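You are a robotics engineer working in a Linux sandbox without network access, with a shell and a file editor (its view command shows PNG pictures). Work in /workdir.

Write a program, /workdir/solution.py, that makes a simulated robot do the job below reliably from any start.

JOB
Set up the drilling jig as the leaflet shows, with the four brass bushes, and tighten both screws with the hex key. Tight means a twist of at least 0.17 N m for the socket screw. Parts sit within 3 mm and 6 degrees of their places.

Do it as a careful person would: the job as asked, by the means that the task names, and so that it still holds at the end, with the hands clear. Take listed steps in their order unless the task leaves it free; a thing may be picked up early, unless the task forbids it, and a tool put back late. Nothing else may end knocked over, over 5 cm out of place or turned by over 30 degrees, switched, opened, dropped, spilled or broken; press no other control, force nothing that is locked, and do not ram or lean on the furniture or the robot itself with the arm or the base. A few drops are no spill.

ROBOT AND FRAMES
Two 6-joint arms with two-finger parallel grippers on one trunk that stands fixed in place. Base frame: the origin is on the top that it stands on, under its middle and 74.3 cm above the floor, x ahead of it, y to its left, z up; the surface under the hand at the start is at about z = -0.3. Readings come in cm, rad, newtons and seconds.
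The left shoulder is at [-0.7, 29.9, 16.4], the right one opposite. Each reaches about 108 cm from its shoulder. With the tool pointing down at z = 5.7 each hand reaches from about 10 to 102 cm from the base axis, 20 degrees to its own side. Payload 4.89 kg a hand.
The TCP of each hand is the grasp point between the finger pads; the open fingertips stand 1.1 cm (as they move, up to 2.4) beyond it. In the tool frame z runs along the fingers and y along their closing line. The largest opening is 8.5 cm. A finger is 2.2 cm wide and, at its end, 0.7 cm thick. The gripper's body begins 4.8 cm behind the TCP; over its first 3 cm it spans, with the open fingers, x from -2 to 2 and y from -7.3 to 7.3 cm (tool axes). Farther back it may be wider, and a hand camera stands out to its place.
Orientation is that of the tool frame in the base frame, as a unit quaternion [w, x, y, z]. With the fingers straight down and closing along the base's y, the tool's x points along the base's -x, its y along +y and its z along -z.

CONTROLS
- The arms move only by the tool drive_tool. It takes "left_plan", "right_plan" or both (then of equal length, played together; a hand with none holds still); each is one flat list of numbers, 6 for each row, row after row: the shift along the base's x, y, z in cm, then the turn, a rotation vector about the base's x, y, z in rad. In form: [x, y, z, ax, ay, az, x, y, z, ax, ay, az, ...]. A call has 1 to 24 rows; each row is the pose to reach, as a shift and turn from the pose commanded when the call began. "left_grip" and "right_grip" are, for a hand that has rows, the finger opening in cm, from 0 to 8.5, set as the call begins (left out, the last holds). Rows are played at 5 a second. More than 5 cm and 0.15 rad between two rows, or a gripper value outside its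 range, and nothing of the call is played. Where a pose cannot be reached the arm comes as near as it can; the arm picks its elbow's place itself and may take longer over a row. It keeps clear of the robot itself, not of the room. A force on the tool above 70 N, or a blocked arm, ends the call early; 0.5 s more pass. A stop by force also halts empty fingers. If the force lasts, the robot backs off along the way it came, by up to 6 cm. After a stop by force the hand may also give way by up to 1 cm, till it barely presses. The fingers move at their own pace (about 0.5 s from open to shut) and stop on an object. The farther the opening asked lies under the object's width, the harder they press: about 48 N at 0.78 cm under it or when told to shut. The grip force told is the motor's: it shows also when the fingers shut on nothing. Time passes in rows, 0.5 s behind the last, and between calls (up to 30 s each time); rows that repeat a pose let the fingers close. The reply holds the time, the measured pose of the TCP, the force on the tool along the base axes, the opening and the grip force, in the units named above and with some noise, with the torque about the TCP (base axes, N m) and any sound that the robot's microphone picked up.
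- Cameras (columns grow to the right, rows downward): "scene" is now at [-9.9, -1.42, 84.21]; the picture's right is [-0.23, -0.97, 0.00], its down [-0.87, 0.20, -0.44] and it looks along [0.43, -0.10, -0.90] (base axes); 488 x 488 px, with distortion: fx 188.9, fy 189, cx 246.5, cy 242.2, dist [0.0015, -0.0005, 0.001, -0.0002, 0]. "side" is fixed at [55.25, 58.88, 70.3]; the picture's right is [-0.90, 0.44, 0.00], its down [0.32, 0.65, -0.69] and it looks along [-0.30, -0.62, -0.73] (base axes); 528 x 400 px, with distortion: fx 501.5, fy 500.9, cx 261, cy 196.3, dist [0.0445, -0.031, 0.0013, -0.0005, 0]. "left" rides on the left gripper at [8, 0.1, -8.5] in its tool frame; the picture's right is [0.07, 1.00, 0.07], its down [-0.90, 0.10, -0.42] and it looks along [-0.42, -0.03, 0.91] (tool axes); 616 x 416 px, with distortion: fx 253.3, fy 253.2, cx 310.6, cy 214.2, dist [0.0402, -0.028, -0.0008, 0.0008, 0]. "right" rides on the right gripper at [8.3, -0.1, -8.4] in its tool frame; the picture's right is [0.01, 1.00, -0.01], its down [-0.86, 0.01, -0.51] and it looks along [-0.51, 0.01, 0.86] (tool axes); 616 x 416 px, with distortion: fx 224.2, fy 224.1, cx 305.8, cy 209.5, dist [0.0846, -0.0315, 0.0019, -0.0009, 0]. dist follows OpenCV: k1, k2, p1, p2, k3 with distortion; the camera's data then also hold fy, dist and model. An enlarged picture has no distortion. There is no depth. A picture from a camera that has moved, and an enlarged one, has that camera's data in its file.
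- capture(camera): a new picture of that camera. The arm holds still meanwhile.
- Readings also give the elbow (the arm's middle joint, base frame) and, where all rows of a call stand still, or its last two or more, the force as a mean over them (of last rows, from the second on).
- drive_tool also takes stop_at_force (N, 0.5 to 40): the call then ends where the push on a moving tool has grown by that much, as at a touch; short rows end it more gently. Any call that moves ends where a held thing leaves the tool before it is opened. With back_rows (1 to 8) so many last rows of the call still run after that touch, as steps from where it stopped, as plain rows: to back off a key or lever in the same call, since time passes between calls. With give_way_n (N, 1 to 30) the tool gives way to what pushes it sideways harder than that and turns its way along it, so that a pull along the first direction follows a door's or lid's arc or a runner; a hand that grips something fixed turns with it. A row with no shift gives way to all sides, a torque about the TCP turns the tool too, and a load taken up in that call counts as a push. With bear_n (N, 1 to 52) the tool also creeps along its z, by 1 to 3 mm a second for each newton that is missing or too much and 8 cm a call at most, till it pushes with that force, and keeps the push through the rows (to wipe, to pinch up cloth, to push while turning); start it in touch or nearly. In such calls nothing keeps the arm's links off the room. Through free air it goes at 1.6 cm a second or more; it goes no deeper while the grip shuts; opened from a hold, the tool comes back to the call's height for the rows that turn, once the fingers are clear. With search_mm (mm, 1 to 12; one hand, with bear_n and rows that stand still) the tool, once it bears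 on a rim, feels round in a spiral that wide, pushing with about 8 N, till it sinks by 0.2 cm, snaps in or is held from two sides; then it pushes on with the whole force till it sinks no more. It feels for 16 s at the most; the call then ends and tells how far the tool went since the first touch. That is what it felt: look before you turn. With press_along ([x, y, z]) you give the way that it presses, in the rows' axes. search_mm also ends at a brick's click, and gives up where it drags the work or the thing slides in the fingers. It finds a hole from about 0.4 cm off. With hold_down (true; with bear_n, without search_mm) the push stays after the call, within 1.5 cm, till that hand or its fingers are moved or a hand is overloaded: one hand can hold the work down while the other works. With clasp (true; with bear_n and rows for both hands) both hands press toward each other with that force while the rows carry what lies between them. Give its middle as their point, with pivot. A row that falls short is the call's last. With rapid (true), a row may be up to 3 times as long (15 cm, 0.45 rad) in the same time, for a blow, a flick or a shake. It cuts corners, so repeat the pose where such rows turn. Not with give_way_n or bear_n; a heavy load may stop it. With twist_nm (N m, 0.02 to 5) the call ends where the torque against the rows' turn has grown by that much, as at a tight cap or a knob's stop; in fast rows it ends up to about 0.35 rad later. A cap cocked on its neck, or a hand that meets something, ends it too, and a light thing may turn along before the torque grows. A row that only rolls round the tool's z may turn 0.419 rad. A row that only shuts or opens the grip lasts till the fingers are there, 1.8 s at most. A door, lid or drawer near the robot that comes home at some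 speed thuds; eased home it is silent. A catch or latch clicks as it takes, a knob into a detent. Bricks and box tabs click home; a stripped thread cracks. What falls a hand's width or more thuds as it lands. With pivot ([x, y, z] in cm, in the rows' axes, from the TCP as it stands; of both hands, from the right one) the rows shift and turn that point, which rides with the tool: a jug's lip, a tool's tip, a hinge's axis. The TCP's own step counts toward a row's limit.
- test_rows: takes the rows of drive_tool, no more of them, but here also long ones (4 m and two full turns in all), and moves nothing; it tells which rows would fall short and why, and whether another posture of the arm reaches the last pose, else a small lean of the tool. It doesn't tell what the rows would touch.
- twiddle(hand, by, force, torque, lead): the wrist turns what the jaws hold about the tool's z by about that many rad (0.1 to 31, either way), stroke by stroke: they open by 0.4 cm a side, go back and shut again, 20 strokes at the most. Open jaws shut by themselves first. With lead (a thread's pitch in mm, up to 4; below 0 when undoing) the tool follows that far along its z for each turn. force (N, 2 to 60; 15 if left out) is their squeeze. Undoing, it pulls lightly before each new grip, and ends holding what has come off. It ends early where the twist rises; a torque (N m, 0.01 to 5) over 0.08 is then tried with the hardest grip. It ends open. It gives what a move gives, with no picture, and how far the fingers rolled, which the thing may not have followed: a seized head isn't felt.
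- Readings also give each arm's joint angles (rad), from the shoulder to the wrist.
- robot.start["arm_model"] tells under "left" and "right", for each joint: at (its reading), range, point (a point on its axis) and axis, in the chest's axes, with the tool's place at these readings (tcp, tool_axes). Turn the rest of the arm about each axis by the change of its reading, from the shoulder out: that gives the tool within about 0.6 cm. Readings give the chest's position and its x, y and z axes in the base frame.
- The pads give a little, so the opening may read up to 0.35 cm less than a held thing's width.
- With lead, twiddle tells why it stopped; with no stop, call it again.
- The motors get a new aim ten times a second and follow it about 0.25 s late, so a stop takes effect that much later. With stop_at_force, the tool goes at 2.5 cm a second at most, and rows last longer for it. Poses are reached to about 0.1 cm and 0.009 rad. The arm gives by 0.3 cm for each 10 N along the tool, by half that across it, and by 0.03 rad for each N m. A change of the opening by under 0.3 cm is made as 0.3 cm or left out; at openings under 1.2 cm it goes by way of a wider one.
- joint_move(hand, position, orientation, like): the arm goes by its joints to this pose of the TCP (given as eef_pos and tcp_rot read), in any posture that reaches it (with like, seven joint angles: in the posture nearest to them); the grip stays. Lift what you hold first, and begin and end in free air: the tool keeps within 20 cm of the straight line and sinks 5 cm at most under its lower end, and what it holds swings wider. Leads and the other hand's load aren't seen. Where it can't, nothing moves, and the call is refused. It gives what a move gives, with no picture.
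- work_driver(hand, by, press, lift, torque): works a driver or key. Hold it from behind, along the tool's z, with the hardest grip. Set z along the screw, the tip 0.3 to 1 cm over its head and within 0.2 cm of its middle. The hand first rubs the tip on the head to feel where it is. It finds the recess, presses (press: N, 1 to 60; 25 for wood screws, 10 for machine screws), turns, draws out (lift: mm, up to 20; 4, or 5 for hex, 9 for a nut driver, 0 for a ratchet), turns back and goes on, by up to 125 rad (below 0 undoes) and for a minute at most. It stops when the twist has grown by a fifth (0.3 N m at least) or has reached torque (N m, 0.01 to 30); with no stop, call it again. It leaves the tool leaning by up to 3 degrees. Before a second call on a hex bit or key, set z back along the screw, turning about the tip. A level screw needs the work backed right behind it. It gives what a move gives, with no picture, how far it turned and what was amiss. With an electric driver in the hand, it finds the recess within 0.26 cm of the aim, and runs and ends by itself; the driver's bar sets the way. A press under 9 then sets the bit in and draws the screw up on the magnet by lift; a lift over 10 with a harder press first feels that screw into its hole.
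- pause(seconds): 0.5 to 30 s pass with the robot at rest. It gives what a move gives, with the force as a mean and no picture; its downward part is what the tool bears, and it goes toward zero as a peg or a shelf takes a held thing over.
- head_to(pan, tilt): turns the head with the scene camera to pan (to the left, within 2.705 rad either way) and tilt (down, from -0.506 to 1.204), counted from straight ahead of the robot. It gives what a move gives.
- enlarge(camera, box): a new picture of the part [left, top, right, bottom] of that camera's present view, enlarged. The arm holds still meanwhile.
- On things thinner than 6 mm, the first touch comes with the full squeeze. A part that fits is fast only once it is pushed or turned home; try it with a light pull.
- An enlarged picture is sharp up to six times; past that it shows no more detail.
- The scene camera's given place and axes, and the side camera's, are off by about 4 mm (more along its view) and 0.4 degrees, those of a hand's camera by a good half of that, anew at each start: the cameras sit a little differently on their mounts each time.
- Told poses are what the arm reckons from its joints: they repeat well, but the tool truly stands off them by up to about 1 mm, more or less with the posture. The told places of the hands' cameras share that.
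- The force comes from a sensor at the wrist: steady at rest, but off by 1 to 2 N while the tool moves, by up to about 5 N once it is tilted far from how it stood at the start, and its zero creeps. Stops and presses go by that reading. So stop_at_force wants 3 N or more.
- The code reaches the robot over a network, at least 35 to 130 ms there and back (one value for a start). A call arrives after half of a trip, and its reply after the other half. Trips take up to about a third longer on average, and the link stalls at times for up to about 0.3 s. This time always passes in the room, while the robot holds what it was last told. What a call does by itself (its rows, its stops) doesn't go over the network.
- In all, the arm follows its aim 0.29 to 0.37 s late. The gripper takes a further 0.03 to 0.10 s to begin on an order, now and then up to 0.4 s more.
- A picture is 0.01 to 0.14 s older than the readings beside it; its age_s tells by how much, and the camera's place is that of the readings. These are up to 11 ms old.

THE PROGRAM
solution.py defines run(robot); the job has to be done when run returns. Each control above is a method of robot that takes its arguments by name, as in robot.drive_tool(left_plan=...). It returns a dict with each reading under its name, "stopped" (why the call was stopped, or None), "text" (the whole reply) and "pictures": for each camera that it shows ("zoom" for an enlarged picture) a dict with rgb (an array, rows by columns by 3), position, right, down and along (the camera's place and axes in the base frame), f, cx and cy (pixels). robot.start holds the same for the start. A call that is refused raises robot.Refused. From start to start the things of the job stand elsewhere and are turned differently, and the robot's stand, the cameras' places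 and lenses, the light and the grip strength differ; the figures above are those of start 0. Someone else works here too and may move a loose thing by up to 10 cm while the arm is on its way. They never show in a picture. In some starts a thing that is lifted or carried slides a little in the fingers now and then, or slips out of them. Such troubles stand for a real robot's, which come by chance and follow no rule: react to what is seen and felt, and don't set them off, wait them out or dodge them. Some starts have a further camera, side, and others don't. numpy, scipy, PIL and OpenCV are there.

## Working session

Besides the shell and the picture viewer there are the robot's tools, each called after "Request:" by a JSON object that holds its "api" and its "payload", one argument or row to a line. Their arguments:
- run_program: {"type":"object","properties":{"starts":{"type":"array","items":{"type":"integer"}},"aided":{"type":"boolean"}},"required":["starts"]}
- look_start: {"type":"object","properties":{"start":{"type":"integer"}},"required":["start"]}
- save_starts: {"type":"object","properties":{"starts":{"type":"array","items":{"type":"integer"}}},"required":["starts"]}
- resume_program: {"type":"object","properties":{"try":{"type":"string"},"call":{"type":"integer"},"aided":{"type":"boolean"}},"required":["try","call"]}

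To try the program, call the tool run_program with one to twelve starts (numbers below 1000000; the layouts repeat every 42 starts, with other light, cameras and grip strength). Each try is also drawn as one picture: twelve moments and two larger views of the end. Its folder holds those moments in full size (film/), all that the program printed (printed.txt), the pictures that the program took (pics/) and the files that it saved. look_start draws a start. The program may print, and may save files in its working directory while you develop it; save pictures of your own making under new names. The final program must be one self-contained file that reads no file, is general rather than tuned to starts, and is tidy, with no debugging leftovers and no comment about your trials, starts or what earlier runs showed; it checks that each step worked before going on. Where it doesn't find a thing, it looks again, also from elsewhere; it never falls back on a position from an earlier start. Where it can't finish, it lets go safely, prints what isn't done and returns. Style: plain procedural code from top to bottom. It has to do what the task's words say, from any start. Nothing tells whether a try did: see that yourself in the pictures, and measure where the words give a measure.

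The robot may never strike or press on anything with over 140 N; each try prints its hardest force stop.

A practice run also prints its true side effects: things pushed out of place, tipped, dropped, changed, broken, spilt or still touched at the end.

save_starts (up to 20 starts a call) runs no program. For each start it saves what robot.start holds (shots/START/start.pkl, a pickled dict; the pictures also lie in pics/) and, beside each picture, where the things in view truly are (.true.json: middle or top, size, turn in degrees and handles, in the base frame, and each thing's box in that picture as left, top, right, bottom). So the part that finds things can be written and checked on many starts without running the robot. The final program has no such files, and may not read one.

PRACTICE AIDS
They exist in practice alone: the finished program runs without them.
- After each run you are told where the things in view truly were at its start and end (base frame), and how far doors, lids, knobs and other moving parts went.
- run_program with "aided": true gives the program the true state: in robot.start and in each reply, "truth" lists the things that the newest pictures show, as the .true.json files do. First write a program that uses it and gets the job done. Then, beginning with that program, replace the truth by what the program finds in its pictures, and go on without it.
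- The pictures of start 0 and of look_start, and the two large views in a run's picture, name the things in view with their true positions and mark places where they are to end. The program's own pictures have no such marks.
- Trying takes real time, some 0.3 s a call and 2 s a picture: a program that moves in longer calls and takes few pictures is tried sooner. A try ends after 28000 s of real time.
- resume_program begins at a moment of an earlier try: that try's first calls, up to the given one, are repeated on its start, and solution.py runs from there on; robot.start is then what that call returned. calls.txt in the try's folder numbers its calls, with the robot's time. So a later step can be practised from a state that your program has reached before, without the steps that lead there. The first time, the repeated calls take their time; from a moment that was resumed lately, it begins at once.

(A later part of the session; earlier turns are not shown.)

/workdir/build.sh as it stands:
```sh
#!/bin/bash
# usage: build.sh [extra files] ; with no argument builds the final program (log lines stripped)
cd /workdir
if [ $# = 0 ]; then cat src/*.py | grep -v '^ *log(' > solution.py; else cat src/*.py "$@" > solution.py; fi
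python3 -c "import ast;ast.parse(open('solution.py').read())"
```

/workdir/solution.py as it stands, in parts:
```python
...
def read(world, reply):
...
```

```bash
cd /workdir && cat src/i_handling.py
```

```text
# ---------------------------------------------------------------- picking and placing

def inspect(world, arm, thing):
    """Looks at a thing and its neighbours from where the hand is, and corrects their poses."""
    near = [other for other in loose_things(world) if other.kind not in ROUND and norm(other.T[:3, 3] - thing.T[:3, 3]) < 20]
    refresh(world, hand_view(world, arm), near)
    if thing in world.things:
        view, screens = hand_view(world, arm, thing.T[:3, 3], extent(thing) + 1), solids_around(world, thing)
        play = [0.3, 0.3, 0.05, 0, 0, 0 if thing.kind == "bush" and thing.seat else 0.1]
        found = max((fit(thing, [view], play, screens, reach=reach) for reach in (0.15, 0.3, 0.5)), key=merit)
        if thing.kind == "key" and thing.seat:
            found = find_in_seat(world, "key", view, thing.seat, [thing])
        if thing.kind != "screw" and not thing.seat:
            leaning = fit_freely(world, found, view, screens)
            found = leaning if merit(leaning) > merit(found) + 0.1 else found
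        log("    inspect", brief(found), "%.2f" % evidence(found, view))
        if found.seen < 0.25:
            return
        if evidence(found, view) > -0.05 * (thing.kind == "screw"):
            thing.T = found.T
            return
        forget(world, thing)
    raise Trouble(f"the {thing.kind} is not where it was seen")


def sight_key(world, arm):
    """Swings the held key's model about its handle till it ends where the dark shaft does, seen against three backgrounds."""
    scale, camera_side = arm.held.scale, np.sign(arm.grip[0, 1])
    hinge = pose(4.5 * scale * UP)
    grips = [arm.grip @ hinge @ pose(turn=camera_side * swing * X) @ inv(hinge) for swing in np.linspace(-0.2, 0.2, 201)]
    tips = np.array([apply(grip, [scale * np.array([x, 0.3 * camera_side, -5.6]) for x in (-0.55, 0, 0.55)]) for grip in grips])
    ends, start = [], arm.T
    for aside in (1.3, -1.3, 0):
        shift_to(world, arm, start @ pose(aside * Y))
        view = hand_view(world, arm, apply(arm.T, tips[100, 1]), 3)
        left, shaft, right = sample(view.tone, project(view.lens, view.T, apply(arm.T, tips))).mean(2).T
        rise = np.roll(shaft, -3) - np.roll(shaft, 3)
        end = np.argmax(np.cumsum(np.clip(np.minimum(left, right) - shaft - 0.1, -0.1, 0.1)) + 3 * rise)
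        ends.append(end if 20 < end < 195 and rise[end] > 0.06 else 100)
    log("   sight", ends)
    arm.grip = grips[sorted(ends)[1]]
    arm.held.T = arm.T @ arm.grip


def measure_grip(world, arm, view=None):
    """Sees how the thing lies in the fingers. For the slender screw and key, one camera shows little more than a slide."""
    thing = arm.held
    if arm.opening < 0.3:
        raise Trouble(f"the {thing.kind} is not in the fingers")
    view = view or hand_view(world, arm, thing.T[:3, 3], extent(thing))
    frame = arm.T @ pose((fingertip(arm.opening) - 0.5) * UP)
    if thing.kind == "key":
        rolls = (0, np.pi / 6, -np.pi / 6) if arm.opening < 1 else [0]
        play, guesses = [0, 0.02, 0.2, 0.005, 0, 0], [thing.T @ spin(roll) for roll in rolls]
    elif thing.kind == "screw":
        x, _, z = apply(inv(frame), view.eye)
        frame, play, guesses = frame @ pose(turn=np.arctan(x / z) * Y), [0.06, 0.05, 0, 0.01, 0.003, 0.01], [thing.T]
    else:
        swings = [frame @ pose(turn=swing * Y) @ inv(frame) for swing in (0, 0.12, -0.12, 0.25, -0.25)]
        play, guesses = [0.1, 0.05, 0.1, 0.01, 0.05, 0.01], swings @ thing.T
    best = None
    for T, slide in itertools.product(guesses, (0, 0.35, 0.7, 1.05, -0.35) + (1.5, 2.0) * (thing.kind == "key")):
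        found = fit(new_thing(thing.kind, raised(T, -slide), thing.scale), [view], play, solids_around(world, thing), frame, reach=0.25)
        if not best or found.match > best.match + 0.04 + 0.1 * abs(slide):
            best = found
        if best.match > (0.65 if thing.kind == "screw" else 0.82):
            break
    if best.match < 0.6 and thing.kind not in ("screw", "key"):
        wider = [fit(new_thing(thing.kind, T, thing.scale), [view], 3 * np.array(play), best.screens, frame, reach=0.6) for T in guesses]
        best = max(best, *wider, key=lambda found: found.match)
    if best.match < (0.3 if thing.kind == "screw" else 0.5):
        raise Trouble(f"the {thing.kind} lies badly in the fingers")
    thing.T, arm.grip = best.T, inv(arm.T) @ best.T
    return best


def release(world, arm):
    arm.held = None
    set_fingers(world, arm, arm.opening + 0.65)
    shift_to(world, arm, backed(arm.T))


def pick(world, thing, seat):
    """Takes a thing so that it can be brought to a seat, and tells which arm holds it."""
    for _ in range(4):
        plan = choose_grasp(world, thing, seat)
        if not plan:
            raise Trouble(f"there is no way to grasp the {thing.kind}")
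        arm = plan.arm
        make_ready(world, arm)
        set_fingers(world, arm, plan.opening)
        travel(world, arm, joints_for(arm.hand, backed(thing.T @ inv(plan.held)))[0])
        inspect(world, arm, thing)
        tool = thing.T @ inv(plan.held)
        off = step_between(arm.T, backed(tool))
        if norm(off[:3]) < 2 and norm(off[3:]) < 0.3 and pose_costs(world, arm, thing, tool[None], plan.opening, 0)[0] < plan.cost + 0.5:
            break
    else:
        raise Trouble(f"the {thing.kind} does not lie still")
    world.misses.append(tool[:3, 3])
    shift_to(world, arm, backed(tool, 0.45))
    arrived = feel_to(world, arm, tool, 6, 0.3)
    if norm(arm.T[:3, 3] - tool[:3, 3]) > 0.35:
        raise Trouble(f"the fingers met something beside the {thing.kind}")
    if arrived and thing.kind == "screw":
        feel_to(world, arm, raised(tool, -0.35), 4, 0.08)
        log("    deeper", arm.T[2, 3] - tool[2, 3])
    set_fingers(world, arm, 0)
    if abs(arm.opening - plan.width + 0.1) > (0.75 if thing.kind == "bush" and not thing.seat else 0.3):
        set_fingers(world, arm, plan.opening)
        forget(world, thing)
        raise Trouble(f"the fingers missed the {thing.kind}")
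    rise = thing.seat.depth if thing.seat else 0
    arm.held, arm.grip, thing.seat = thing, inv(arm.T) @ thing.T, None
    if not feel_to(world, arm, raised(arm.aim, rise + 4), 40, 0.3):
        raise Trouble(f"the {thing.kind} did not come up")
    try:
        measure_grip(world, arm)
    except Trouble:
        feel_to(world, arm, tool, 5, 0.25)
        forget(world, thing)
        release(world, arm)
        raise
    world.misses.clear()
    return arm


def aligned(thing, seat):
    """The pose in the seat that is nearest to how a thing is turned now."""
    poses = seatings(thing.kind, seat)
    T = poses[np.argmax((poses[:, :3, :3] * thing.T[:3, :3]).sum((1, 2)))]
    return T @ spin(step_between(T, thing.T)[5]) if seat.any_turn else T


def carry_to(world, arm, seat):
    """Brings the held thing well above a seat, and gives the tool's pose for setting it in."""
    cost, tool = best_seating(world, arm, arm.held, arm.grip, arm.opening, seat)
    if np.isinf(cost):
        raise Trouble(f"the {arm.held.kind} can't be brought to its place as it is held")
    if norm(step_between(arm.T, tool)[[0, 1, 3, 4, 5]]) > 0.6:
        travel(world, arm, joints_for(arm.hand, raised(tool, seat.depth + 4))[0])
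    return tool


def line_up(world, arm, seat):
    """Brings the held thing just above a seat, seeing both in one picture."""
    thing, support = arm.held, seat.support
    carry_to(world, arm, seat)
    measure_grip(world, arm)
    if support in loose_things(world):
        refresh(world, hand_view(world, arm), [support])
        if support not in world.things:
            raise Trouble(f"the {support.kind} is not where it was seen")
        carry_to(world, arm, seat)
    if thing.kind == "key":
        sight_key(world, arm)
    for gap in (1.5, 0.4, 0.4, 0.4):
        shift_to(world, arm, raised(aligned(thing, seat), seat.depth + gap) @ inv(arm.grip))
        view = hand_view(world, arm, seat_pose(seat)[:3, 3] + seat.depth * UP, extent(thing) + 1)
        measure_grip(world, arm, view)
        found = fit(support, [view], [0.15, 0.15, 0.08, 0, 0, 0.01], solids_around(world, support), reach=0.3)
        if found.match < 0.4:
            raise Trouble(f"the {support.kind} is not where it was seen")
        move_thing(world, support, found.T)
        off = step_between(thing.T, aligned(thing, seat))
        log("   off", off * [1, 1, 1, 57, 57, 57], brief(found))
        if gap < 1 and norm(off[:2]) < 0.12 and norm(off[3:]) < 0.025:
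            break
    shift_to(world, arm, raised(aligned(thing, seat), seat.depth + 0.3) @ inv(arm.grip))


def lower(world, arm, seat):
    """Slides the held thing down into its seat, feeling for the way in where it catches; tells whether it is down."""
    thing, bottom = arm.held, seat_pose(seat)[2, 3]
    feel_to(world, arm, raised(aligned(thing, seat), -0.4) @ inv(arm.grip), 6, 0.2)
    for _ in range(1 if thing.kind == "screw" else 3):
        gap = thing.T[2, 3] - bottom
        log("   gap", gap)
        if gap < 0.2:
            break
        drive(world, arm, [arm.aim] * 5, bear_n=12, search_mm=5 if thing.kind == "key" else 3, press_along=[0, 0, -1])
        feel_to(world, arm, raised(arm.T, min(bottom - 0.4 - thing.T[2, 3], 0)), 10, 0.2)
        if thing.T[2, 3] - bottom > gap - 0.15:
            break
    log("   gap end", thing.T[2, 3] - bottom)
    return thing.T[2, 3] - bottom < 0.3


def confirm(world, arm, thing, seat):
    """Looks whether a thing sits in its seat."""
    view = hand_view(world, arm, seat_pose(seat)[:3, 3], extent(thing) + 2)
    found = find_in_seat(world, thing.kind, view, seat, [thing])
    off = step_between(seat_pose(seat), found.T)
    log("   confirm", brief(found), off)
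    unmistakable = thing.kind != "screw" and merit(found) > 0.78
    if abs(off[2]) > 0.25 or not (unmistakable or evidence(found, view) > 0):
        forget(world, thing)
        raise Trouble(f"the {thing.kind} is not seen in its place")
    thing.T, thing.seat = found.T, seat


def put(world, arm, seat):
    """Sets the held thing into a seat or down on the table, and lets go."""
    thing = arm.held
    if seat.support.kind == "table":
        feel_to(world, arm, raised(carry_to(world, arm, letting_go(thing, seat)), -1.3), 5, 0.25)
        release(world, arm)
        return examine(world, thing)
    for _ in range(1 if thing.kind == "screw" else 3):
        line_up(world, arm, letting_go(thing, seat))
        if lower(world, arm, letting_go(thing, seat)):
            release(world, arm)
            return confirm(world, arm, thing, seat)
        feel_to(world, arm, raised(arm.T, seat_pose(seat)[2, 3] + seat.depth + 3 - thing.T[2, 3]), 40)
    raise Trouble(f"the {thing.kind} does not go in")


def drag_clear(world, thing):
    """Draws a thing that can't be grasped out into the open, with the fingertips resting on it."""
    arm, tool, shift = choose_drag(world, thing)
    make_ready(world, arm)
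    set_fingers(world, arm, 0)
    travel(world, arm, joints_for(arm.hand, backed(tool))[0])
    shift_to(world, arm, backed(tool, 0.2))
    world.misses.append(tool[:3, 3])
    if not feel_to(world, arm, raised(tool, -0.4), 4, 0.1):
        drive(world, arm, straight(arm.T, shift @ arm.T, 0.25), bear_n=4, press_along=[0, 0, -1], stop_at_force=15)
    shift_to(world, arm, backed(arm.T))
    thing.T = shift @ thing.T
    examine(world, thing)


def fetch(world, thing, seat):
    """Picks a thing up; if it lies awkwardly, it is first put somewhere better, by stages if need be."""
    plan = choose_grasp(world, thing, seat)
    if not plan or plan.total > AWKWARD:
        examine(world, thing)
        plan = choose_grasp(world, thing, seat)
    for stage in range(4):
        if plan and (plan.total < AWKWARD or stage):
            break
        spot = better_place(world, thing, seat, plan.total - 1.5 if plan else np.inf)
        if spot:
            put(world, pick(world, thing, spot), spot)
        elif not plan and not thing.seat:
            drag_clear(world, thing)
        else:
            break
        plan = choose_grasp(world, thing, seat)
    return pick(world, thing, seat)
```

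```bash
cd /workdir && ./build.sh && grep -n "log(\|brief\|truth\|open(\|pickle" solution.py; wc solution.py; python3 - <<'E'
import ast,re
s=open('solution.py').read()
t=ast.parse(s)
defs=[n.name for n in t.body if isinstance(n,(ast.FunctionDef,ast.ClassDef))]
for n in t.body:
    if isinstance(n,ast.Assign):
        for x in ast.walk(n.targets[0]):
            if isinstance(x,ast.Name): defs.append(x.id)
    if isinstance(n,(ast.Import,ast.ImportFrom)):
        for a in n.names: defs.append(a.asname or a.name)
for d in defs:
    if len(re.findall(r'\b'+re.escape(d)+r'\b',s))<2: print('unused',d)
for f in t.body:
    if isinstance(f,ast.FunctionDef):
        st={x.id for x in ast.walk(f) if isinstance(x,ast.Name) and isinstance(x.ctx,ast.Store)}|{a.arg for a in f.args.args}
        ld={x.id for x in ast.walk(f) if isinstance(x,ast.Name) and isinstance(x.ctx,ast.Load)}
        u=st-ld-{'_'}
        if u: print(f.name,u)
E
```

```text
236:    tone = cv2.GaussianBlur(np.log(picture["rgb"].astype("f4") + 40), (0, 0), 0.9)
670:    glares = max(red, green) > np.log(225)
672:            "key": green - blue > (0.05 if red > np.log(280) else 0.35),
 1844 12356 93218 solution.py
unused run
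```

```bash
cd /workdir && sed -n 1,40p solution.py
```

```text
"""Sets up the drilling jig: fence, side stop, bush plate, two screws (tightened), four brass bushes.

Lengths are in cm and angles in rad; poses are 4 x 4 matrices in the base frame. Things are found by
matching the edges of small solid models to the pictures, and the same models keep the arms clear.
"""
import contextlib
import functools
import itertools
import re
from collections import namedtuple
from types import SimpleNamespace

import cv2
import numpy as np
from numpy.linalg import inv, norm
from scipy.sparse.csgraph import dijkstra
from scipy.spatial.transform import Rotation

X, Y, UP = np.eye(3)
HANDS = ("left", "right")


# ---------------------------------------------------------------- poses and solids

def pose(position=(0, 0, 0), turn=(0, 0, 0)):
    T = np.eye(4)
    T[:3, :3] = cv2.Rodrigues(np.array(turn, float))[0]
    T[:3, 3] = position
    return T


def spin(angle):
    return pose(turn=angle * UP)


def raised(T, height):
    return pose(height * UP) @ T


def apply(T, points):
```

Request:
{"api": "run_program", "payload": {
  "starts": [211,212,213,215,216,217,218,220,221,222,223,224],
  "aided": false
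}}

```text
start 211: the program ran to its end; ended at 932 s after 579 calls; force stops 0; side effects: none; picture: runs/052_start211/film.png
truly, at the start (base frame, cm): jig fence middle [13.5, 24.7, 0.1], turned 143.0 degrees; side stop middle [28.2, 21.1, 0.2], turned 18.0 degrees; bush plate middle [48.9, 36.3, 0.0], turned -1.0 degrees; brass bush middle [12.4, -15.5, 3.4], turned -160.0 degrees; brass bush middle [14.8, -18.5, 3.4], turned 14.0 degrees; brass bush middle [17.2, -21.5, 3.4], turned -75.0 degrees; brass bush middle [19.6, -24.5, 3.4], turned -145.0 degrees; socket screw middle [22.7, 12.0, -0.1], turned 26.0 degrees; leaflet middle [55.3, -0.5, 12.4], turned -107.0 degrees
truly, at the end (base frame, cm): jig fence middle [35.1, 3.1, 1.9], turned -96.0 degrees; side stop middle [28.7, 11.4, 2.0], turned 84.0 degrees; bush plate middle [33.9, 3.2, 3.1], turned -95.0 degrees; brass bush middle [32.6, 6.2, 3.7], turned -23.0 degrees; brass bush middle [32.0, 0.5, 3.7], turned -74.0 degrees; brass bush middle [32.8, 8.7, 3.7], turned -168.0 degrees; brass bush middle [31.8, -2.1, 3.7], turned -25.0 degrees; socket screw middle [34.9, 1.0, 2.4], turned -48.0 degrees
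The jig is set up and both screws are tight.

start 212: the program ran to its end; ended at 1181 s after 656 calls; force stops 0; side effects: none; picture: runs/052_start212/film.png
truly, at the start (base frame, cm): jig fence middle [34.3, -18.4, 0.4], turned -96.0 degrees; side stop middle [18.2, -29.1, 0.5], turned -150.0 degrees; bush plate middle [19.7, -7.7, 0.3], turned 16.0 degrees; brass bush middle [13.3, -65.1, 4.0], turned 1.0 degrees; brass bush middle [13.0, -69.3, 4.0], turned -48.0 degrees; brass bush middle [12.7, -73.6, 4.0], turned 49.0 degrees; brass bush middle [12.4, -77.8, 4.0], turned -102.0 degrees; socket screw middle [21.7, -40.1, 0.2], turned -147.0 degrees; socket screw middle [44.8, -56.8, 0.2], turned 108.0 degrees; hex key middle [25.3, -69.2, 6.0], turned -94.0 degrees; black bush middle [18.3, -69.7, 4.0], turned -94.0 degrees; bush holder middle [18.7, -71.9, 1.8], turned -94.0 degrees; black bush middle [18.6, -65.5, 4.0], turned -94.0 degrees; cabinet leg middle [32.3, 14.0, 5.0], turned -88.0 degrees; leaflet middle [57.6, 22.3, 12.7], turned -88.0 degrees; cabinet leg middle [23.8, 13.7, 5.0], turned -88.0 degrees
truly, at the end (base frame, cm): jig fence middle [34.6, -47.7, 2.3], turned 92.0 degrees; side stop middle [26.4, -39.5, 2.4], turned 92.0 degrees; bush plate middle [33.4, -47.8, 3.7], turned -88.0 degrees; brass bush middle [31.5, -44.7, 4.4], turned 83.0 degrees; brass bush middle [31.8, -51.0, 4.4], turned 19.0 degrees; brass bush middle [31.4, -41.8, 4.4], turned 69.0 degrees; brass bush middle [31.9, -53.9, 4.4], turned -21.0 degrees; socket screw middle [34.7, -50.0, 2.9], turned -36.0 degrees; socket screw middle [34.6, -45.3, 2.9], turned -11.0 degrees
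The jig is set up and both screws are tight.

start 213: the program ran to its end; ended at 986 s after 593 calls; force stops 0; side effects: none; picture: runs/052_start213/film.png
truly, at the start (base frame, cm): jig fence middle [41.3, 51.0, 0.4], turned 19.0 degrees; side stop middle [41.1, 43.4, 0.5], turned 137.0 degrees; bush plate middle [13.4, 25.0, 0.3], turned 108.0 degrees; brass bush middle [29.8, -14.6, 4.0], turned -19.0 degrees; brass bush middle [29.1, -18.9, 4.0], turned 76.0 degrees; brass bush middle [28.5, -23.2, 4.0], turned 25.0 degrees; brass bush middle [27.9, -27.4, 4.0], turned -132.0 degrees; socket screw middle [47.0, 4.2, 0.2], turned -151.0 degrees; socket screw middle [16.3, -17.7, 0.2], turned -28.0 degrees; hex key middle [41.6, -19.6, 6.2], turned -98.0 degrees; leaflet middle [60.9, 6.9, 12.6], turned -85.0 degrees; black bush middle [35.1, -15.4, 4.0], turned -98.0 degrees; black bush middle [34.5, -19.7, 4.0], turned -98.0 degrees; bush holder middle [34.7, -21.9, 1.8], turned -98.0 degrees; leaflet middle [58.0, 79.5, 12.6], turned -86.0 degrees
truly, at the end (base frame, cm): jig fence middle [37.0, 9.1, 2.4], turned 94.0 degrees; side stop middle [28.3, 17.1, 2.5], turned 93.0 degrees; bush plate middle [35.7, 8.9, 3.8], turned -86.0 degrees; brass bush middle [33.7, 12.0, 4.5], turned 172.0 degrees; brass bush middle [34.1, 5.6, 4.5], turned 163.0 degrees; brass bush middle [33.5, 15.0, 4.5], turned -74.0 degrees; brass bush middle [34.3, 2.7, 4.5], turned 111.0 degrees; socket screw middle [37.2, 6.6, 3.0], turned 0.0 degrees; socket screw middle [36.9, 11.4, 3.0], turned 109.0 degrees
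The jig is set up and both screws are tight.

start 215: the program ran to its end; ended at 1124 s after 619 calls; force stops 0; side effects: none; picture: runs/052_start215/film.png
truly, at the start (base frame, cm): jig fence middle [43.4, 38.4, 0.1], turned -179.0 degrees; side stop middle [14.9, 32.5, 0.1], turned -38.0 degrees; bush plate middle [10.4, 16.6, 0.0], turned 73.0 degrees; brass bush middle [6.9, -17.4, 3.1], turned 82.0 degrees; brass bush middle [7.2, -21.0, 3.1], turned 57.0 degrees; brass bush middle [7.6, -24.7, 3.1], turned -98.0 degrees; brass bush middle [8.0, -28.4, 3.1], turned -85.0 degrees; socket screw middle [9.3, 1.0, -0.1], turned 146.0 degrees; socket screw middle [28.9, -9.3, -0.1], turned 155.0 degrees; leaflet middle [46.7, -1.4, 13.2], turned -87.0 degrees
truly, at the end (base frame, cm): jig fence middle [27.3, 5.8, 1.7], turned 89.0 degrees; side stop middle [20.4, 13.3, 1.8], turned 89.0 degrees; bush plate middle [26.2, 5.8, 2.9], turned -90.0 degrees; brass bush middle [24.6, 8.5, 3.5], turned 1.0 degrees; brass bush middle [24.6, 3.0, 3.5], turned -161.0 degrees; brass bush middle [24.6, 11.0, 3.5], turned -44.0 degrees; brass bush middle [24.5, 0.6, 3.5], turned -60.0 degrees; socket screw middle [27.2, 3.8, 2.3], turned -137.0 degrees; socket screw middle [27.3, 7.8, 2.3], turned -92.0 degrees
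The jig is set up and both screws are tight.

start 216: the program ran to its end; ended at 886 s after 523 calls; force stops 0; side effects: none; picture: runs/052_start216/film.png
truly, at the start (base frame, cm): jig fence middle [32.8, 36.8, 0.6], turned 173.0 degrees; side stop middle [29.8, 9.6, 0.7], turned -4.0 degrees; bush plate middle [10.3, 18.5, 0.5], turned 93.0 degrees; brass bush middle [20.8, -19.6, 3.9], turned -25.0 degrees; brass bush middle [20.6, -23.4, 3.9], turned 31.0 degrees; brass bush middle [20.3, -27.3, 3.9], turned -176.0 degrees; brass bush middle [20.1, -31.2, 3.9], turned 22.0 degrees; socket screw middle [12.1, -27.4, 0.4], turned 11.0 degrees; leaflet middle [49.7, 0.2, 14.0], turned -89.0 degrees; hex key middle [31.8, -23.1, 5.8], turned -93.0 degrees
truly, at the end (base frame, cm): jig fence middle [25.7, -4.0, 2.4], turned 89.0 degrees; side stop middle [18.5, 4.0, 2.5], turned -91.0 degrees; bush plate middle [24.5, -4.0, 3.7], turned -91.0 degrees; brass bush middle [23.0, -1.1, 4.3], turned 143.0 degrees; brass bush middle [22.8, -6.8, 4.3], turned -56.0 degrees; brass bush middle [23.0, 1.5, 4.3], turned 142.0 degrees; brass bush middle [22.7, -9.5, 4.3], turned 68.0 degrees; socket screw middle [25.7, -6.1, 3.0], turned 47.0 degrees
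The jig is set up and both screws are tight.

start 217: the program ran to its end; ended at 880 s after 547 calls; force stops 0; side effects: none; picture: runs/052_start217/film.png
truly, at the start (base frame, cm): jig fence middle [29.0, 36.3, 0.4], turned -118.0 degrees; side stop middle [18.4, -7.3, 0.5], turned 43.0 degrees; bush plate middle [1.3, 17.9, 0.3], turned -174.0 degrees; brass bush middle [26.5, -20.2, 4.0], turned -168.0 degrees; brass bush middle [27.0, -24.5, 4.0], turned 179.0 degrees; brass bush middle [27.5, -28.7, 4.0], turned 60.0 degrees; brass bush middle [28.0, -33.0, 4.0], turned 83.0 degrees; socket screw middle [23.0, -12.8, 0.2], turned -97.0 degrees; socket screw middle [10.7, -28.8, 0.2], turned 172.0 degrees; leaflet middle [54.6, -8.0, 13.3], turned -90.0 degrees; hex key middle [39.1, -22.0, 6.1], turned -83.0 degrees; black bush middle [32.3, -23.8, 4.0], turned -83.0 degrees; black bush middle [31.8, -19.6, 4.0], turned -83.0 degrees; bush holder middle [33.1, -25.9, 1.8], turned -83.0 degrees
truly, at the end (base frame, cm): jig fence middle [33.8, 1.9, 2.3], turned 94.0 degrees; side stop middle [25.3, 9.9, 2.4], turned -86.0 degrees; bush plate middle [32.5, 1.7, 3.7], turned -87.0 degrees; brass bush middle [30.6, 4.8, 4.4], turned -36.0 degrees; brass bush middle [30.9, -1.5, 4.4], turned -36.0 degrees; brass bush middle [30.4, 7.7, 4.4], turned -79.0 degrees; brass bush middle [31.1, -4.4, 4.4], turned -161.0 degrees; socket screw middle [34.0, -0.5, 2.9], turned 72.0 degrees; socket screw middle [33.7, 4.2, 2.9], turned 131.0 degrees
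The jig is set up and both screws are tight.

start 218: the program ran to its end; ended at 1107 s after 680 calls; force stops 0; side effects: none; picture: runs/052_start218/film.png
truly, at the start (base frame, cm): jig fence middle [33.4, 29.2, -0.2], turned 89.0 degrees; side stop middle [6.3, 7.7, -0.1], turned -153.0 degrees; bush plate middle [17.7, 30.9, -0.3], turned -17.0 degrees; brass bush middle [26.7, -14.5, 3.3], turned 146.0 degrees; brass bush middle [27.1, -18.7, 3.3], turned -75.0 degrees; brass bush middle [27.4, -22.9, 3.3], turned -164.0 degrees; brass bush middle [27.8, -27.1, 3.3], turned -61.0 degrees; socket screw middle [39.6, -1.7, -0.4], turned 158.0 degrees; socket screw middle [5.7, -20.8, -0.4], turned -121.0 degrees; hex key middle [39.1, -16.7, 5.4], turned -85.0 degrees; leaflet middle [52.8, -4.1, 12.4], turned -87.0 degrees; black bush middle [32.3, -18.3, 3.3], turned -85.0 degrees; bush holder middle [33.0, -20.3, 1.2], turned -85.0 degrees; black bush middle [32.0, -14.1, 3.3], turned -85.0 degrees
truly, at the end (base frame, cm): jig fence middle [32.1, 2.0, 1.7], turned 91.0 degrees; side stop middle [24.0, 10.3, 1.8], turned -89.0 degrees; bush plate middle [30.8, 2.0, 3.1], turned -89.0 degrees; brass bush middle [29.0, 5.1, 3.8], turned -84.0 degrees; brass bush middle [29.1, -1.2, 3.8], turned 86.0 degrees; brass bush middle [29.0, 7.9, 3.8], turned 28.0 degrees; brass bush middle [29.2, -4.0, 3.8], turned 10.0 degrees; socket screw middle [32.0, 4.4, 2.3], turned -1.0 degrees; socket screw middle [32.1, -0.3, 2.3], turned 69.0 degrees
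The jig is set up and both screws are tight.

start 220: the program ran to its end; ended at 950 s after 611 calls; force stops 0; side effects: none; picture: runs/052_start220/film.png
truly, at the start (base frame, cm): jig fence middle [16.4, 26.3, 0.5], turned -174.0 degrees; side stop middle [8.9, 16.5, 0.6], turned 132.0 degrees; bush plate middle [30.8, 26.3, 0.4], turned 79.0 degrees; brass bush middle [24.9, -15.5, 3.6], turned 40.0 degrees; brass bush middle [23.6, -19.1, 3.6], turned -82.0 degrees; brass bush middle [22.3, -22.6, 3.6], turned -146.0 degrees; brass bush middle [21.0, -26.1, 3.6], turned -91.0 degrees; socket screw middle [24.6, -37.0, 0.3], turned 110.0 degrees; socket screw middle [2.9, -15.5, 0.3], turned -139.0 degrees; hex key middle [34.1, -21.9, 5.5], turned -110.0 degrees; leaflet middle [52.0, -5.1, 14.1], turned -83.0 degrees; black bush middle [28.0, -20.7, 3.6], turned -110.0 degrees; black bush middle [29.3, -17.1, 3.6], turned -110.0 degrees; bush holder middle [27.8, -22.6, 1.7], turned -110.0 degrees
truly, at the end (base frame, cm): jig fence middle [29.2, 3.4, 2.2], turned -86.0 degrees; side stop middle [21.8, 10.4, 2.3], turned 94.0 degrees; bush plate middle [28.1, 3.3, 3.4], turned -86.0 degrees; brass bush middle [26.4, 6.0, 4.0], turned 109.0 degrees; brass bush middle [26.7, 0.5, 4.0], turned -73.0 degrees; brass bush middle [26.2, 8.6, 4.0], turned -33.0 degrees; brass bush middle [26.9, -2.1, 4.0], turned 7.0 degrees; socket screw middle [29.1, 5.4, 2.7], turned -114.0 degrees; socket screw middle [29.4, 1.3, 2.7], turned 134.0 degrees
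The jig is set up and both screws are tight.

start 221: the program ran to its end; ended at 963 s after 621 calls; force stops 0; side effects: none; picture: runs/052_start221/film.png
truly, at the start (base frame, cm): jig fence middle [42.8, 35.3, -0.1], turned 90.0 degrees; side stop middle [14.6, 19.1, 0.0], turned 62.0 degrees; bush plate middle [28.8, 34.6, -0.2], turned -104.0 degrees; brass bush middle [30.7, -16.2, 3.0], turned -81.0 degrees; brass bush middle [31.3, -19.9, 3.0], turned 29.0 degrees; brass bush middle [31.8, -23.5, 3.0], turned -124.0 degrees; brass bush middle [32.4, -27.2, 3.0], turned 177.0 degrees; socket screw middle [16.4, -15.2, -0.3], turned 112.0 degrees; socket screw middle [40.3, -4.9, -0.3], turned -146.0 degrees; hex key middle [41.6, -17.4, 4.8], turned -81.0 degrees; leaflet middle [58.5, 19.8, 12.2], turned -87.0 degrees; black bush middle [35.8, -19.2, 3.0], turned -81.0 degrees; bush holder middle [36.6, -20.9, 1.1], turned -81.0 degrees; black bush middle [35.3, -15.5, 3.0], turned -81.0 degrees
truly, at the end (base frame, cm): jig fence middle [36.0, 11.2, 1.6], turned 94.0 degrees; side stop middle [28.5, 18.1, 1.6], turned -85.0 degrees; bush plate middle [34.9, 11.2, 2.8], turned -86.0 degrees; brass bush middle [33.2, 13.8, 3.4], turned -55.0 degrees; brass bush middle [33.5, 8.3, 3.4], turned 99.0 degrees; brass bush middle [33.0, 16.3, 3.4], turned -114.0 degrees; brass bush middle [33.8, 5.9, 3.4], turned 37.0 degrees; socket screw middle [35.9, 13.3, 2.1], turned 52.0 degrees; socket screw middle [36.2, 9.2, 2.1], turned 44.0 degrees
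The jig is set up and both screws are tight.

start 222: the program ran to its end; ended at 960 s after 604 calls; force stops 0; side effects: none; picture: runs/052_start222/film.png
truly, at the start (base frame, cm): jig fence middle [19.2, 33.6, 0.2], turned -135.0 degrees; side stop middle [20.9, 13.6, 0.3], turned -94.0 degrees; bush plate middle [43.9, 20.5, 0.1], turned 80.0 degrees; brass bush middle [21.2, -26.5, 3.6], turned 146.0 degrees; brass bush middle [21.0, -30.6, 3.6], turned -13.0 degrees; brass bush middle [20.9, -34.6, 3.6], turned -155.0 degrees; brass bush middle [20.7, -38.6, 3.6], turned -49.0 degrees; socket screw middle [20.2, -10.4, 0.0], turned 123.0 degrees; socket screw middle [38.9, -14.5, 0.0], turned 105.0 degrees; leaflet middle [56.8, -7.2, 12.6], turned -93.0 degrees; hex key middle [32.7, -30.1, 5.6], turned -93.0 degrees
truly, at the end (base frame, cm): jig fence middle [34.4, -3.5, 2.0], turned 86.0 degrees; side stop middle [27.5, 5.0, 2.1], turned -95.0 degrees; bush plate middle [33.2, -3.5, 3.3], turned -94.0 degrees; brass bush middle [31.7, -0.4, 4.0], turned 130.0 degrees; brass bush middle [31.2, -6.3, 4.0], turned -60.0 degrees; brass bush middle [31.9, 2.3, 4.0], turned -96.0 degrees; brass bush middle [31.0, -9.1, 4.0], turned 25.0 degrees; socket screw middle [34.5, -1.4, 2.6], turned -111.0 degrees; socket screw middle [34.2, -5.8, 2.6], turned 169.0 degrees
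The jig is set up and both screws are tight.

start 223: the program ran to its end; ended at 1141 s after 636 calls; force stops 0; side effects: none; picture: runs/052_start223/film.png
truly, at the start (base frame, cm): jig fence middle [38.3, 23.7, -0.2], turned -16.0 degrees; side stop middle [25.5, 11.7, -0.1], turned 42.0 degrees; bush plate middle [9.9, 26.7, -0.3], turned -2.0 degrees; brass bush middle [9.1, -17.6, 3.0], turned 37.0 degrees; brass bush middle [8.8, -21.4, 3.0], turned -170.0 degrees; brass bush middle [8.4, -25.2, 3.0], turned -62.0 degrees; brass bush middle [8.1, -29.1, 3.0], turned 45.0 degrees; socket screw middle [34.9, -8.6, -0.4], turned 78.0 degrees; socket screw middle [38.4, -16.4, -0.4], turned -168.0 degrees; leaflet middle [54.3, -10.2, 11.6], turned -85.0 degrees
truly, at the end (base frame, cm): jig fence middle [30.5, -5.5, 1.5], turned 90.0 degrees; side stop middle [23.3, 2.1, 1.6], turned -90.0 degrees; bush plate middle [29.3, -5.5, 2.8], turned -90.0 degrees; brass bush middle [27.7, -2.7, 3.4], turned -107.0 degrees; brass bush middle [27.7, -8.4, 3.4], turned -151.0 degrees; brass bush middle [27.7, -0.1, 3.4], turned -41.0 degrees; brass bush middle [27.7, -11.0, 3.4], turned 49.0 degrees; socket screw middle [30.5, -7.6, 2.1], turned -165.0 degrees; socket screw middle [30.5, -3.4, 2.1], turned -174.0 degrees
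The jig is set up and both screws are tight.

start 224: the program ran to its end; ended at 913 s after 594 calls; force stops 0; side effects: none; picture: runs/052_start224/film.png
truly, at the start (base frame, cm): jig fence middle [38.9, 22.8, 0.2], turned -81.0 degrees; side stop middle [14.6, 8.7, 0.3], turned -112.0 degrees; bush plate middle [24.3, 36.1, 0.1], turned 87.0 degrees; brass bush middle [28.0, -24.0, 3.7], turned -123.0 degrees; brass bush middle [27.7, -28.2, 3.7], turned -139.0 degrees; brass bush middle [27.4, -32.4, 3.7], turned -97.0 degrees; brass bush middle [27.0, -36.6, 3.7], turned 119.0 degrees; socket screw middle [46.6, -17.0, 0.0], turned -114.0 degrees; socket screw middle [43.6, -8.4, 0.0], turned -9.0 degrees; leaflet middle [57.1, 10.6, 13.6], turned -84.0 degrees; hex key middle [39.8, -28.1, 5.8], turned -95.0 degrees; black bush middle [32.9, -28.6, 3.7], turned -95.0 degrees; black bush middle [33.3, -24.4, 3.7], turned -95.0 degrees; bush holder middle [33.3, -30.8, 1.6], turned -95.0 degrees
truly, at the end (base frame, cm): jig fence middle [36.6, 0.4, 2.1], turned -86.0 degrees; side stop middle [28.1, 8.2, 2.2], turned 95.0 degrees; bush plate middle [35.4, 0.4, 3.5], turned -86.0 degrees; brass bush middle [33.4, 3.4, 4.2], turned 126.0 degrees; brass bush middle [33.9, -2.8, 4.2], turned -130.0 degrees; brass bush middle [33.2, 6.2, 4.2], turned 136.0 degrees; brass bush middle [34.0, -5.7, 4.2], turned -143.0 degrees; socket screw middle [36.8, -1.9, 2.7], turned -154.0 degrees; socket screw middle [36.4, 2.7, 2.7], turned -177.0 degrees
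The jig is set up and both screws are tight.
```

```bash
cd /workdir && ls runs/052_start211 runs/052_start211/film; ls runs/052_start211/pics | tail -12; head -5 runs/052_start211/calls.txt | cut -c1-300; grep -a "work_driver" runs/052_start211/calls.txt | cut -c1-400; grep -ac "left the tool" runs/052_*/calls.txt; cat lib.py
```

```text
runs/052_start211:
calls.txt
film
film.png
pics
printed.txt
solution.py

runs/052_start211/film:
00_0s.png
01_39s.png
02_64s.png
03_102s.png
04_128s.png
05_173s.png
06_219s.png
07_275s.png
08_343s.png
09_530s.png
10_760s.png
11_932s.png
605_zoom.json
605_zoom.png
608_zoom.json
608_zoom.png
611_zoom.json
611_zoom.png
614_zoom.json
614_zoom.png
617_zoom.json
617_zoom.png
620_zoom.json
620_zoom.png
1 0.1 s test_rows
2 5.7 s drive_tool
3 5.7 s test_rows
4 9.8 s drive_tool
5 9.9 s test_rows
328 529.6 s work_driver
350 586.3 s work_driver
382 674.7 s work_driver
404 720.0 s work_driver
runs/052_start211/calls.txt:0
runs/052_start212/calls.txt:0
runs/052_start213/calls.txt:0
runs/052_start215/calls.txt:0
runs/052_start216/calls.txt:0
runs/052_start217/calls.txt:0
runs/052_start218/calls.txt:0
runs/052_start220/calls.txt:0
runs/052_start221/calls.txt:0
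runs/052_start222/calls.txt:0
runs/052_start223/calls.txt:0
runs/052_start224/calls.txt:0
import glob,pickle,time,json,sys,os
for _f in sorted(glob.glob('/workdir/src/*.py')): exec(compile(open(_f).read(),_f,'exec'))
np.set_printoptions(suppress=True,precision=2,linewidth=200)
def truth(s):
    out={}
    for f in sorted(glob.glob(f'/workdir/shots/{s}/pics/*.true.json')):
        for t in json.load(open(f))['things']: out[(t['name'],*t['centre'])]=t
    return list(out.values())
def mosaic(ims,n,path='/workdir/pics/a.png'):
    h=max(i.shape[0] for i in ims); w=max(i.shape[1] for i in ims)
    M=np.zeros((h*((len(ims)+n-1)//n),w*n,3),'u1')
    for k,i in enumerate(ims): M[k//n*h:k//n*h+i.shape[0],k%n*w:k%n*w+i.shape[1]]=i
    cv2.imwrite(path,M[...,::-1])
def label(im,s):
    im=np.ascontiguousarray(im); cv2.putText(im,str(s),(3,14),0,.5,(255,255,0),1); return im
def draw(view,things,im=None,col=(0,255,0),k=1):
    im=cv2.resize(view.rgb,None,fx=k,fy=k,interpolation=cv2.INTER_CUBIC) if im is None else im
    for t in things:
        p,_=outline(t,view.eye,.08)
        for u in project(view.lens,view.T,apply(t.T,p*t.scale)): cv2.circle(im,tuple(int(round((a+.5)*k-.5)) for a in u),0,col,-1)
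    return im
def stitched(d,f=1000):
    p=d['wide'][0]; T=camera_pose(p); yc=(p['position']-p['along']*p['position'][2]/p['along'][2])[1]
    L=dict(position=p['position'],right=p['right'],down=p['down'],along=p['along'],f=f,cx=0,cy=0)
    uv=project(L,T,[[x,yc+y,0] for x in (-6,60) for y in (-62,62)]); lo,hi=np.maximum(uv.min(0),-1100),np.minimum(uv.max(0),1100); L['cx'],L['cy']=-lo; W,H=(hi-lo).astype(int)
    u,v=np.meshgrid(np.arange(W),np.arange(H)); P=apply(T,np.dstack([(u-L['cx'])/f,(v-L['cy'])/f,1+0*u]))
    im=sample(p['rgb'],project(p,T,P))
    for t in d['tiles']:
        px=project(t,camera_pose(t),P); m=in_frame(t,px); im[m]=sample(t['rgb'],px)[m]
    L['rgb']=im; return L,np.array([28,yc,0])
NAMES={'jig fence':'fence','side stop':'stop','bush plate':'plate','socket screw':'screw','bush holder':'holder','leaflet':'leaflet','hex key':'key','brass bush':'bush'}
def load(path):
    w=pickle.load(open(path,'rb'))
    for t in w.things: t.seat=t.seat and Seat(**{"any_turn":t.kind in ROUND,**vars(t.seat)})
    w.room=[Solid(**vars(s)) for s in w.room]
    return w
def log(*a): print(*a)
exec(open('/workdir/dev.py').read().split('def brief')[1].split('def log')[0].join(['def brief','']))
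def hv(run,n):
    d=pickle.load(open(sorted(glob.glob(f'/workdir/runs/{run}*/v{n:03d}.pkl'))[0],'rb')); arm=SimpleNamespace(**d['arm'])
    v=new_view(d['lens'],d['mount'],finger_solids(arm)+MAST+FEET+BASE_PLATES); v.arm=arm; v.truth=d['truth']; v.floor=d['floor']; v.mount=d['mount']
    v.things=[new_thing(*t[:3]) for t in d['things']]; v.held=[a for a,t in zip(v.things,d['things']) if t[3]]
    return v
def show(run,ns,cols=3,model=True,k=1):
    ims=[]
    for n in ns:
        v=hv(run,n); im=draw(v,[t for t in v.things if t.kind!='leaflet'] if model else []); ims.append(label(cv2.resize(im,None,fx=k,fy=k,interpolation=cv2.INTER_AREA),n))
    mosaic(ims,cols)
def why(world,arm,T,balls,spare=()):
    q=joints_for(arm.hand,T)
    if np.isnan(q).any(): return 'ik'
    T,ends=arm_links(arm.hand,q)
    links=np.concatenate([np.linspace(ends[:,k,0],ends[:,k,1],n,axis=1) for k,n in enumerate(LINK_BALLS)],1)
    c=np.concatenate([links,balls[:,:3]@T[:,:3,:3].transpose(0,2,1)+T[:,None,:3,3]],1)
    r=np.r_[np.repeat(LINK_RADII,LINK_BALLS),balls[:,3]]; link=np.repeat(np.arange(9),[*LINK_BALLS,len(balls)])
    G={t.kind:gaps_to(solids_of(t),c,r) for t in world.things if t not in spare}
    G.update(room=gaps_to(world.room,c,r),floor=c[...,2]-r-world.floor,feet=np.where(link>=3,gaps_to(FEET,c,r)-BODY_GAP,9),mast=gaps_to(MAST+[HEAD],c,r)-BODY_GAP,parked=gaps_to(arm_solids(HANDS[arm.hand=='left'],PARKED),c,r)-BODY_GAP)
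    return ' '.join(f'{k}:{g.min():.2f}(L{link[g.argmin()]} r{r[g.argmin()]})' for k,g in G.items() if g.min()<.05) or 'ok %.2f'%clearance(world,arm,q,balls,spare,True)[0]
def nums(run,a,b): return [n for n in sorted(int(f.split('/v')[-1][:-4]) for f in glob.glob(f'/workdir/runs/{run}/v*.pkl')) if a<=n<=b]
def crops(run,a,b,p,r=60,k=2,most=12):
    ims=[]
    for n in nums(run,a,b):
        D=pickle.load(open(f'/workdir/runs/{run}/v{n:03d}.pkl','rb')); T=camera_pose(D['lens'])@D['mount']; u=project(D['lens'],T,p)
        if in_frame(D['lens'],u) and (p-T[:3,3])@T[:3,2]>3:
            x,y=u.astype(int); im=cv2.copyMakeBorder(D['lens']['rgb'],r,r,r,r,0)[y:y+2*r,x:x+2*r]; ims.append(((p-T[:3,3])@T[:3,2]/D['lens']['f'],label(cv2.resize(im,None,fx=k,fy=k),n)))
    return [i for _,i in sorted(ims,key=lambda x:x[0])[:most]]
def world_at(run,n):
    ws=sorted(glob.glob(f'/workdir/runs/{run}/w*.pkl'),key=lambda p:int(p.split('/w')[-1][:-4]))
    w=load([p for p in ws if int(p.split('/w')[-1][:-4])<=n][-1]); return w
def stages(w,thing,seat):
    for st in range(4):
        t0=time.time(); plan=choose_grasp(w,thing,seat)
        if plan and (plan.total<AWKWARD or st): print('   final',brief(plan)); return True
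        spot=better_place(w,thing,seat,plan.total-1.5 if plan else np.inf); how=''
        if not spot: print('   final' if plan else '   STUCK',brief(plan),'%.0fs'%(time.time()-t0)); return bool(plan)
        p=choose_grasp(w,thing,spot); print('  ',how,brief(spot),'zax',seat_pose(spot)[:3,2],brief(p),'w%.1f'%p.width,'%.0fs'%(time.time()-t0))
        thing.T=seat_pose(spot); thing.seat=None if spot.support.kind=='table' else spot; w.arms.sort(key=lambda a:a is not p.arm)

_load=load
def load(path):
    w=_load(path)
    for a in w.arms: a.refused=[]
    for t in w.things: t.screens=()
    return w

def ends(prefix,cols=4,k=.5):
    ims=[]
    for d in sorted(glob.glob(f'/workdir/runs/{prefix}*')):
        run=d.split('/')[-1]; best=None
        for n in nums(run,0,9999)[-7:]:
            v=hv(run,n); p=[t for t in v.things if t.kind=='plate'][0]
            s=in_sight(v,apply(p.T,np.array([(x,y,1.5) for x in np.arange(-7,8) for y in (-1.7,1.2)]))).mean()+n*1e-5
            if not best or s>best[0]: best=s,v
        ims.append(label(cv2.resize(best[1].rgb,None,fx=k,fy=k,interpolation=cv2.INTER_AREA),run))
    mosaic(ims,cols)
```

View /workdir/runs/052_start211/film.png

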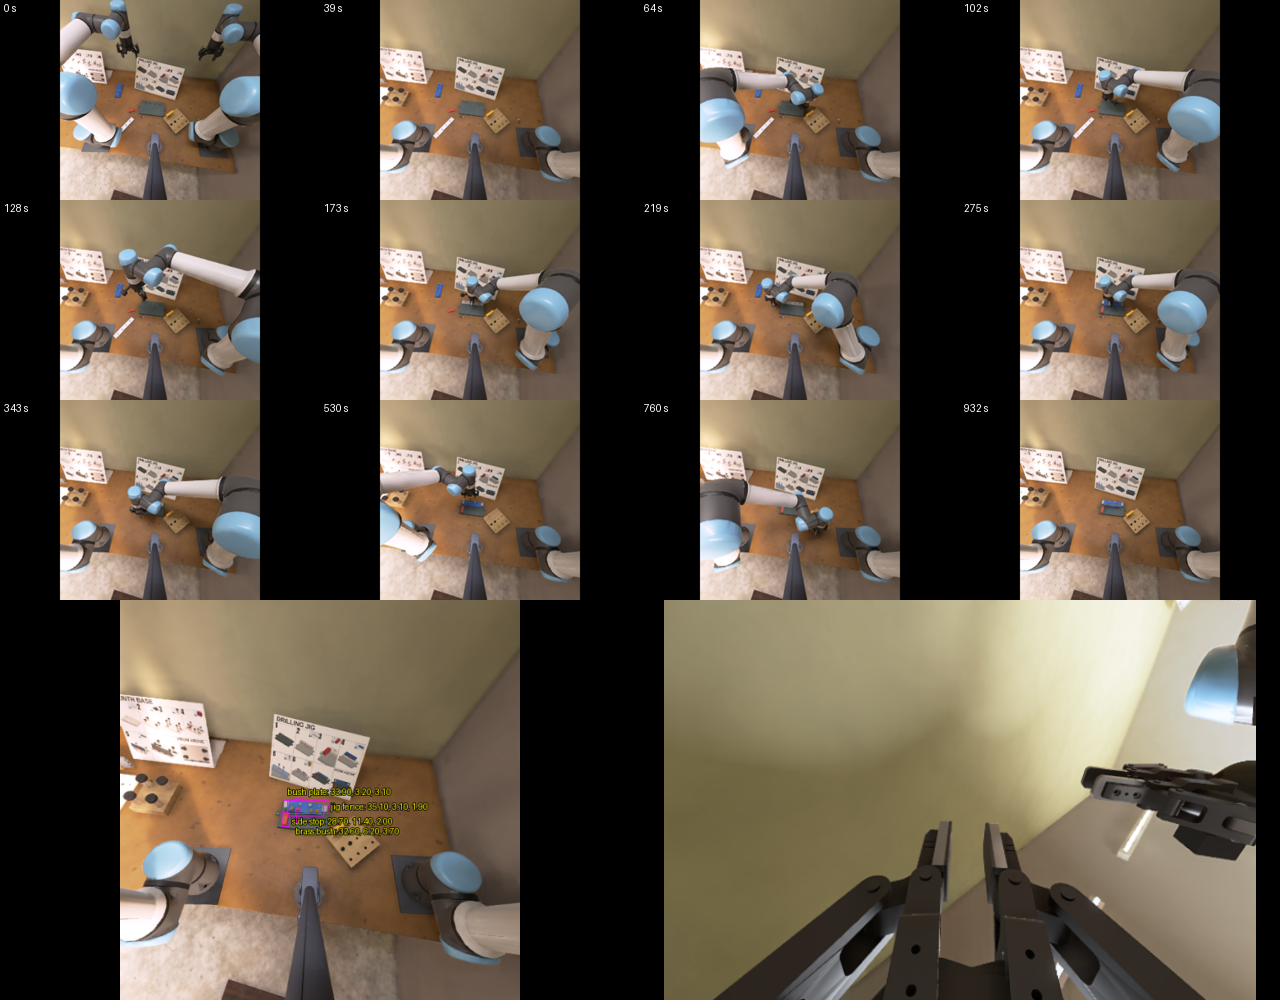

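```bash
cd /workdir && cat > fin.py <<'E'
import sys,glob,cv2,json,numpy as np
pre=sys.argv[1]; idx=[int(a) for a in sys.argv[2].split(',')]; cols=int(sys.argv[3]); k=float(sys.argv[4])
ims=[]
for d in sorted(glob.glob(f'runs/{pre}*')):
    fs=sorted(glob.glob(d+'/pics/*.png'),key=lambda f:int(f.split('/')[-1].split('_')[0]))
    for i in idx:
        im=cv2.imread(fs[i]); im=cv2.resize(im,(int(616*k),int(616*k*im.shape[0]/im.shape[1])),interpolation=cv2.INTER_AREA)
        cv2.putText(im,d.split('start')[1]+' '+fs[i].split('/')[-1][:3],(3,14),0,.5,(0,255,255),1); ims.append(im)
h=max(i.shape[0] for i in ims); w=max(i.shape[1] for i in ims)
M=np.zeros((h*((len(ims)+cols-1)//cols),w*cols,3),'u1')
for n,i in enumerate(ims): M[n//cols*h:n//cols*h+i.shape[0],n%cols*w:n%cols*w+i.shape[1]]=i
cv2.imwrite('pics/a.png',M); print(M.shape)
E
python3 fin.py 052 -2 4 0.6
```

```text
(750, 1476, 3)
```

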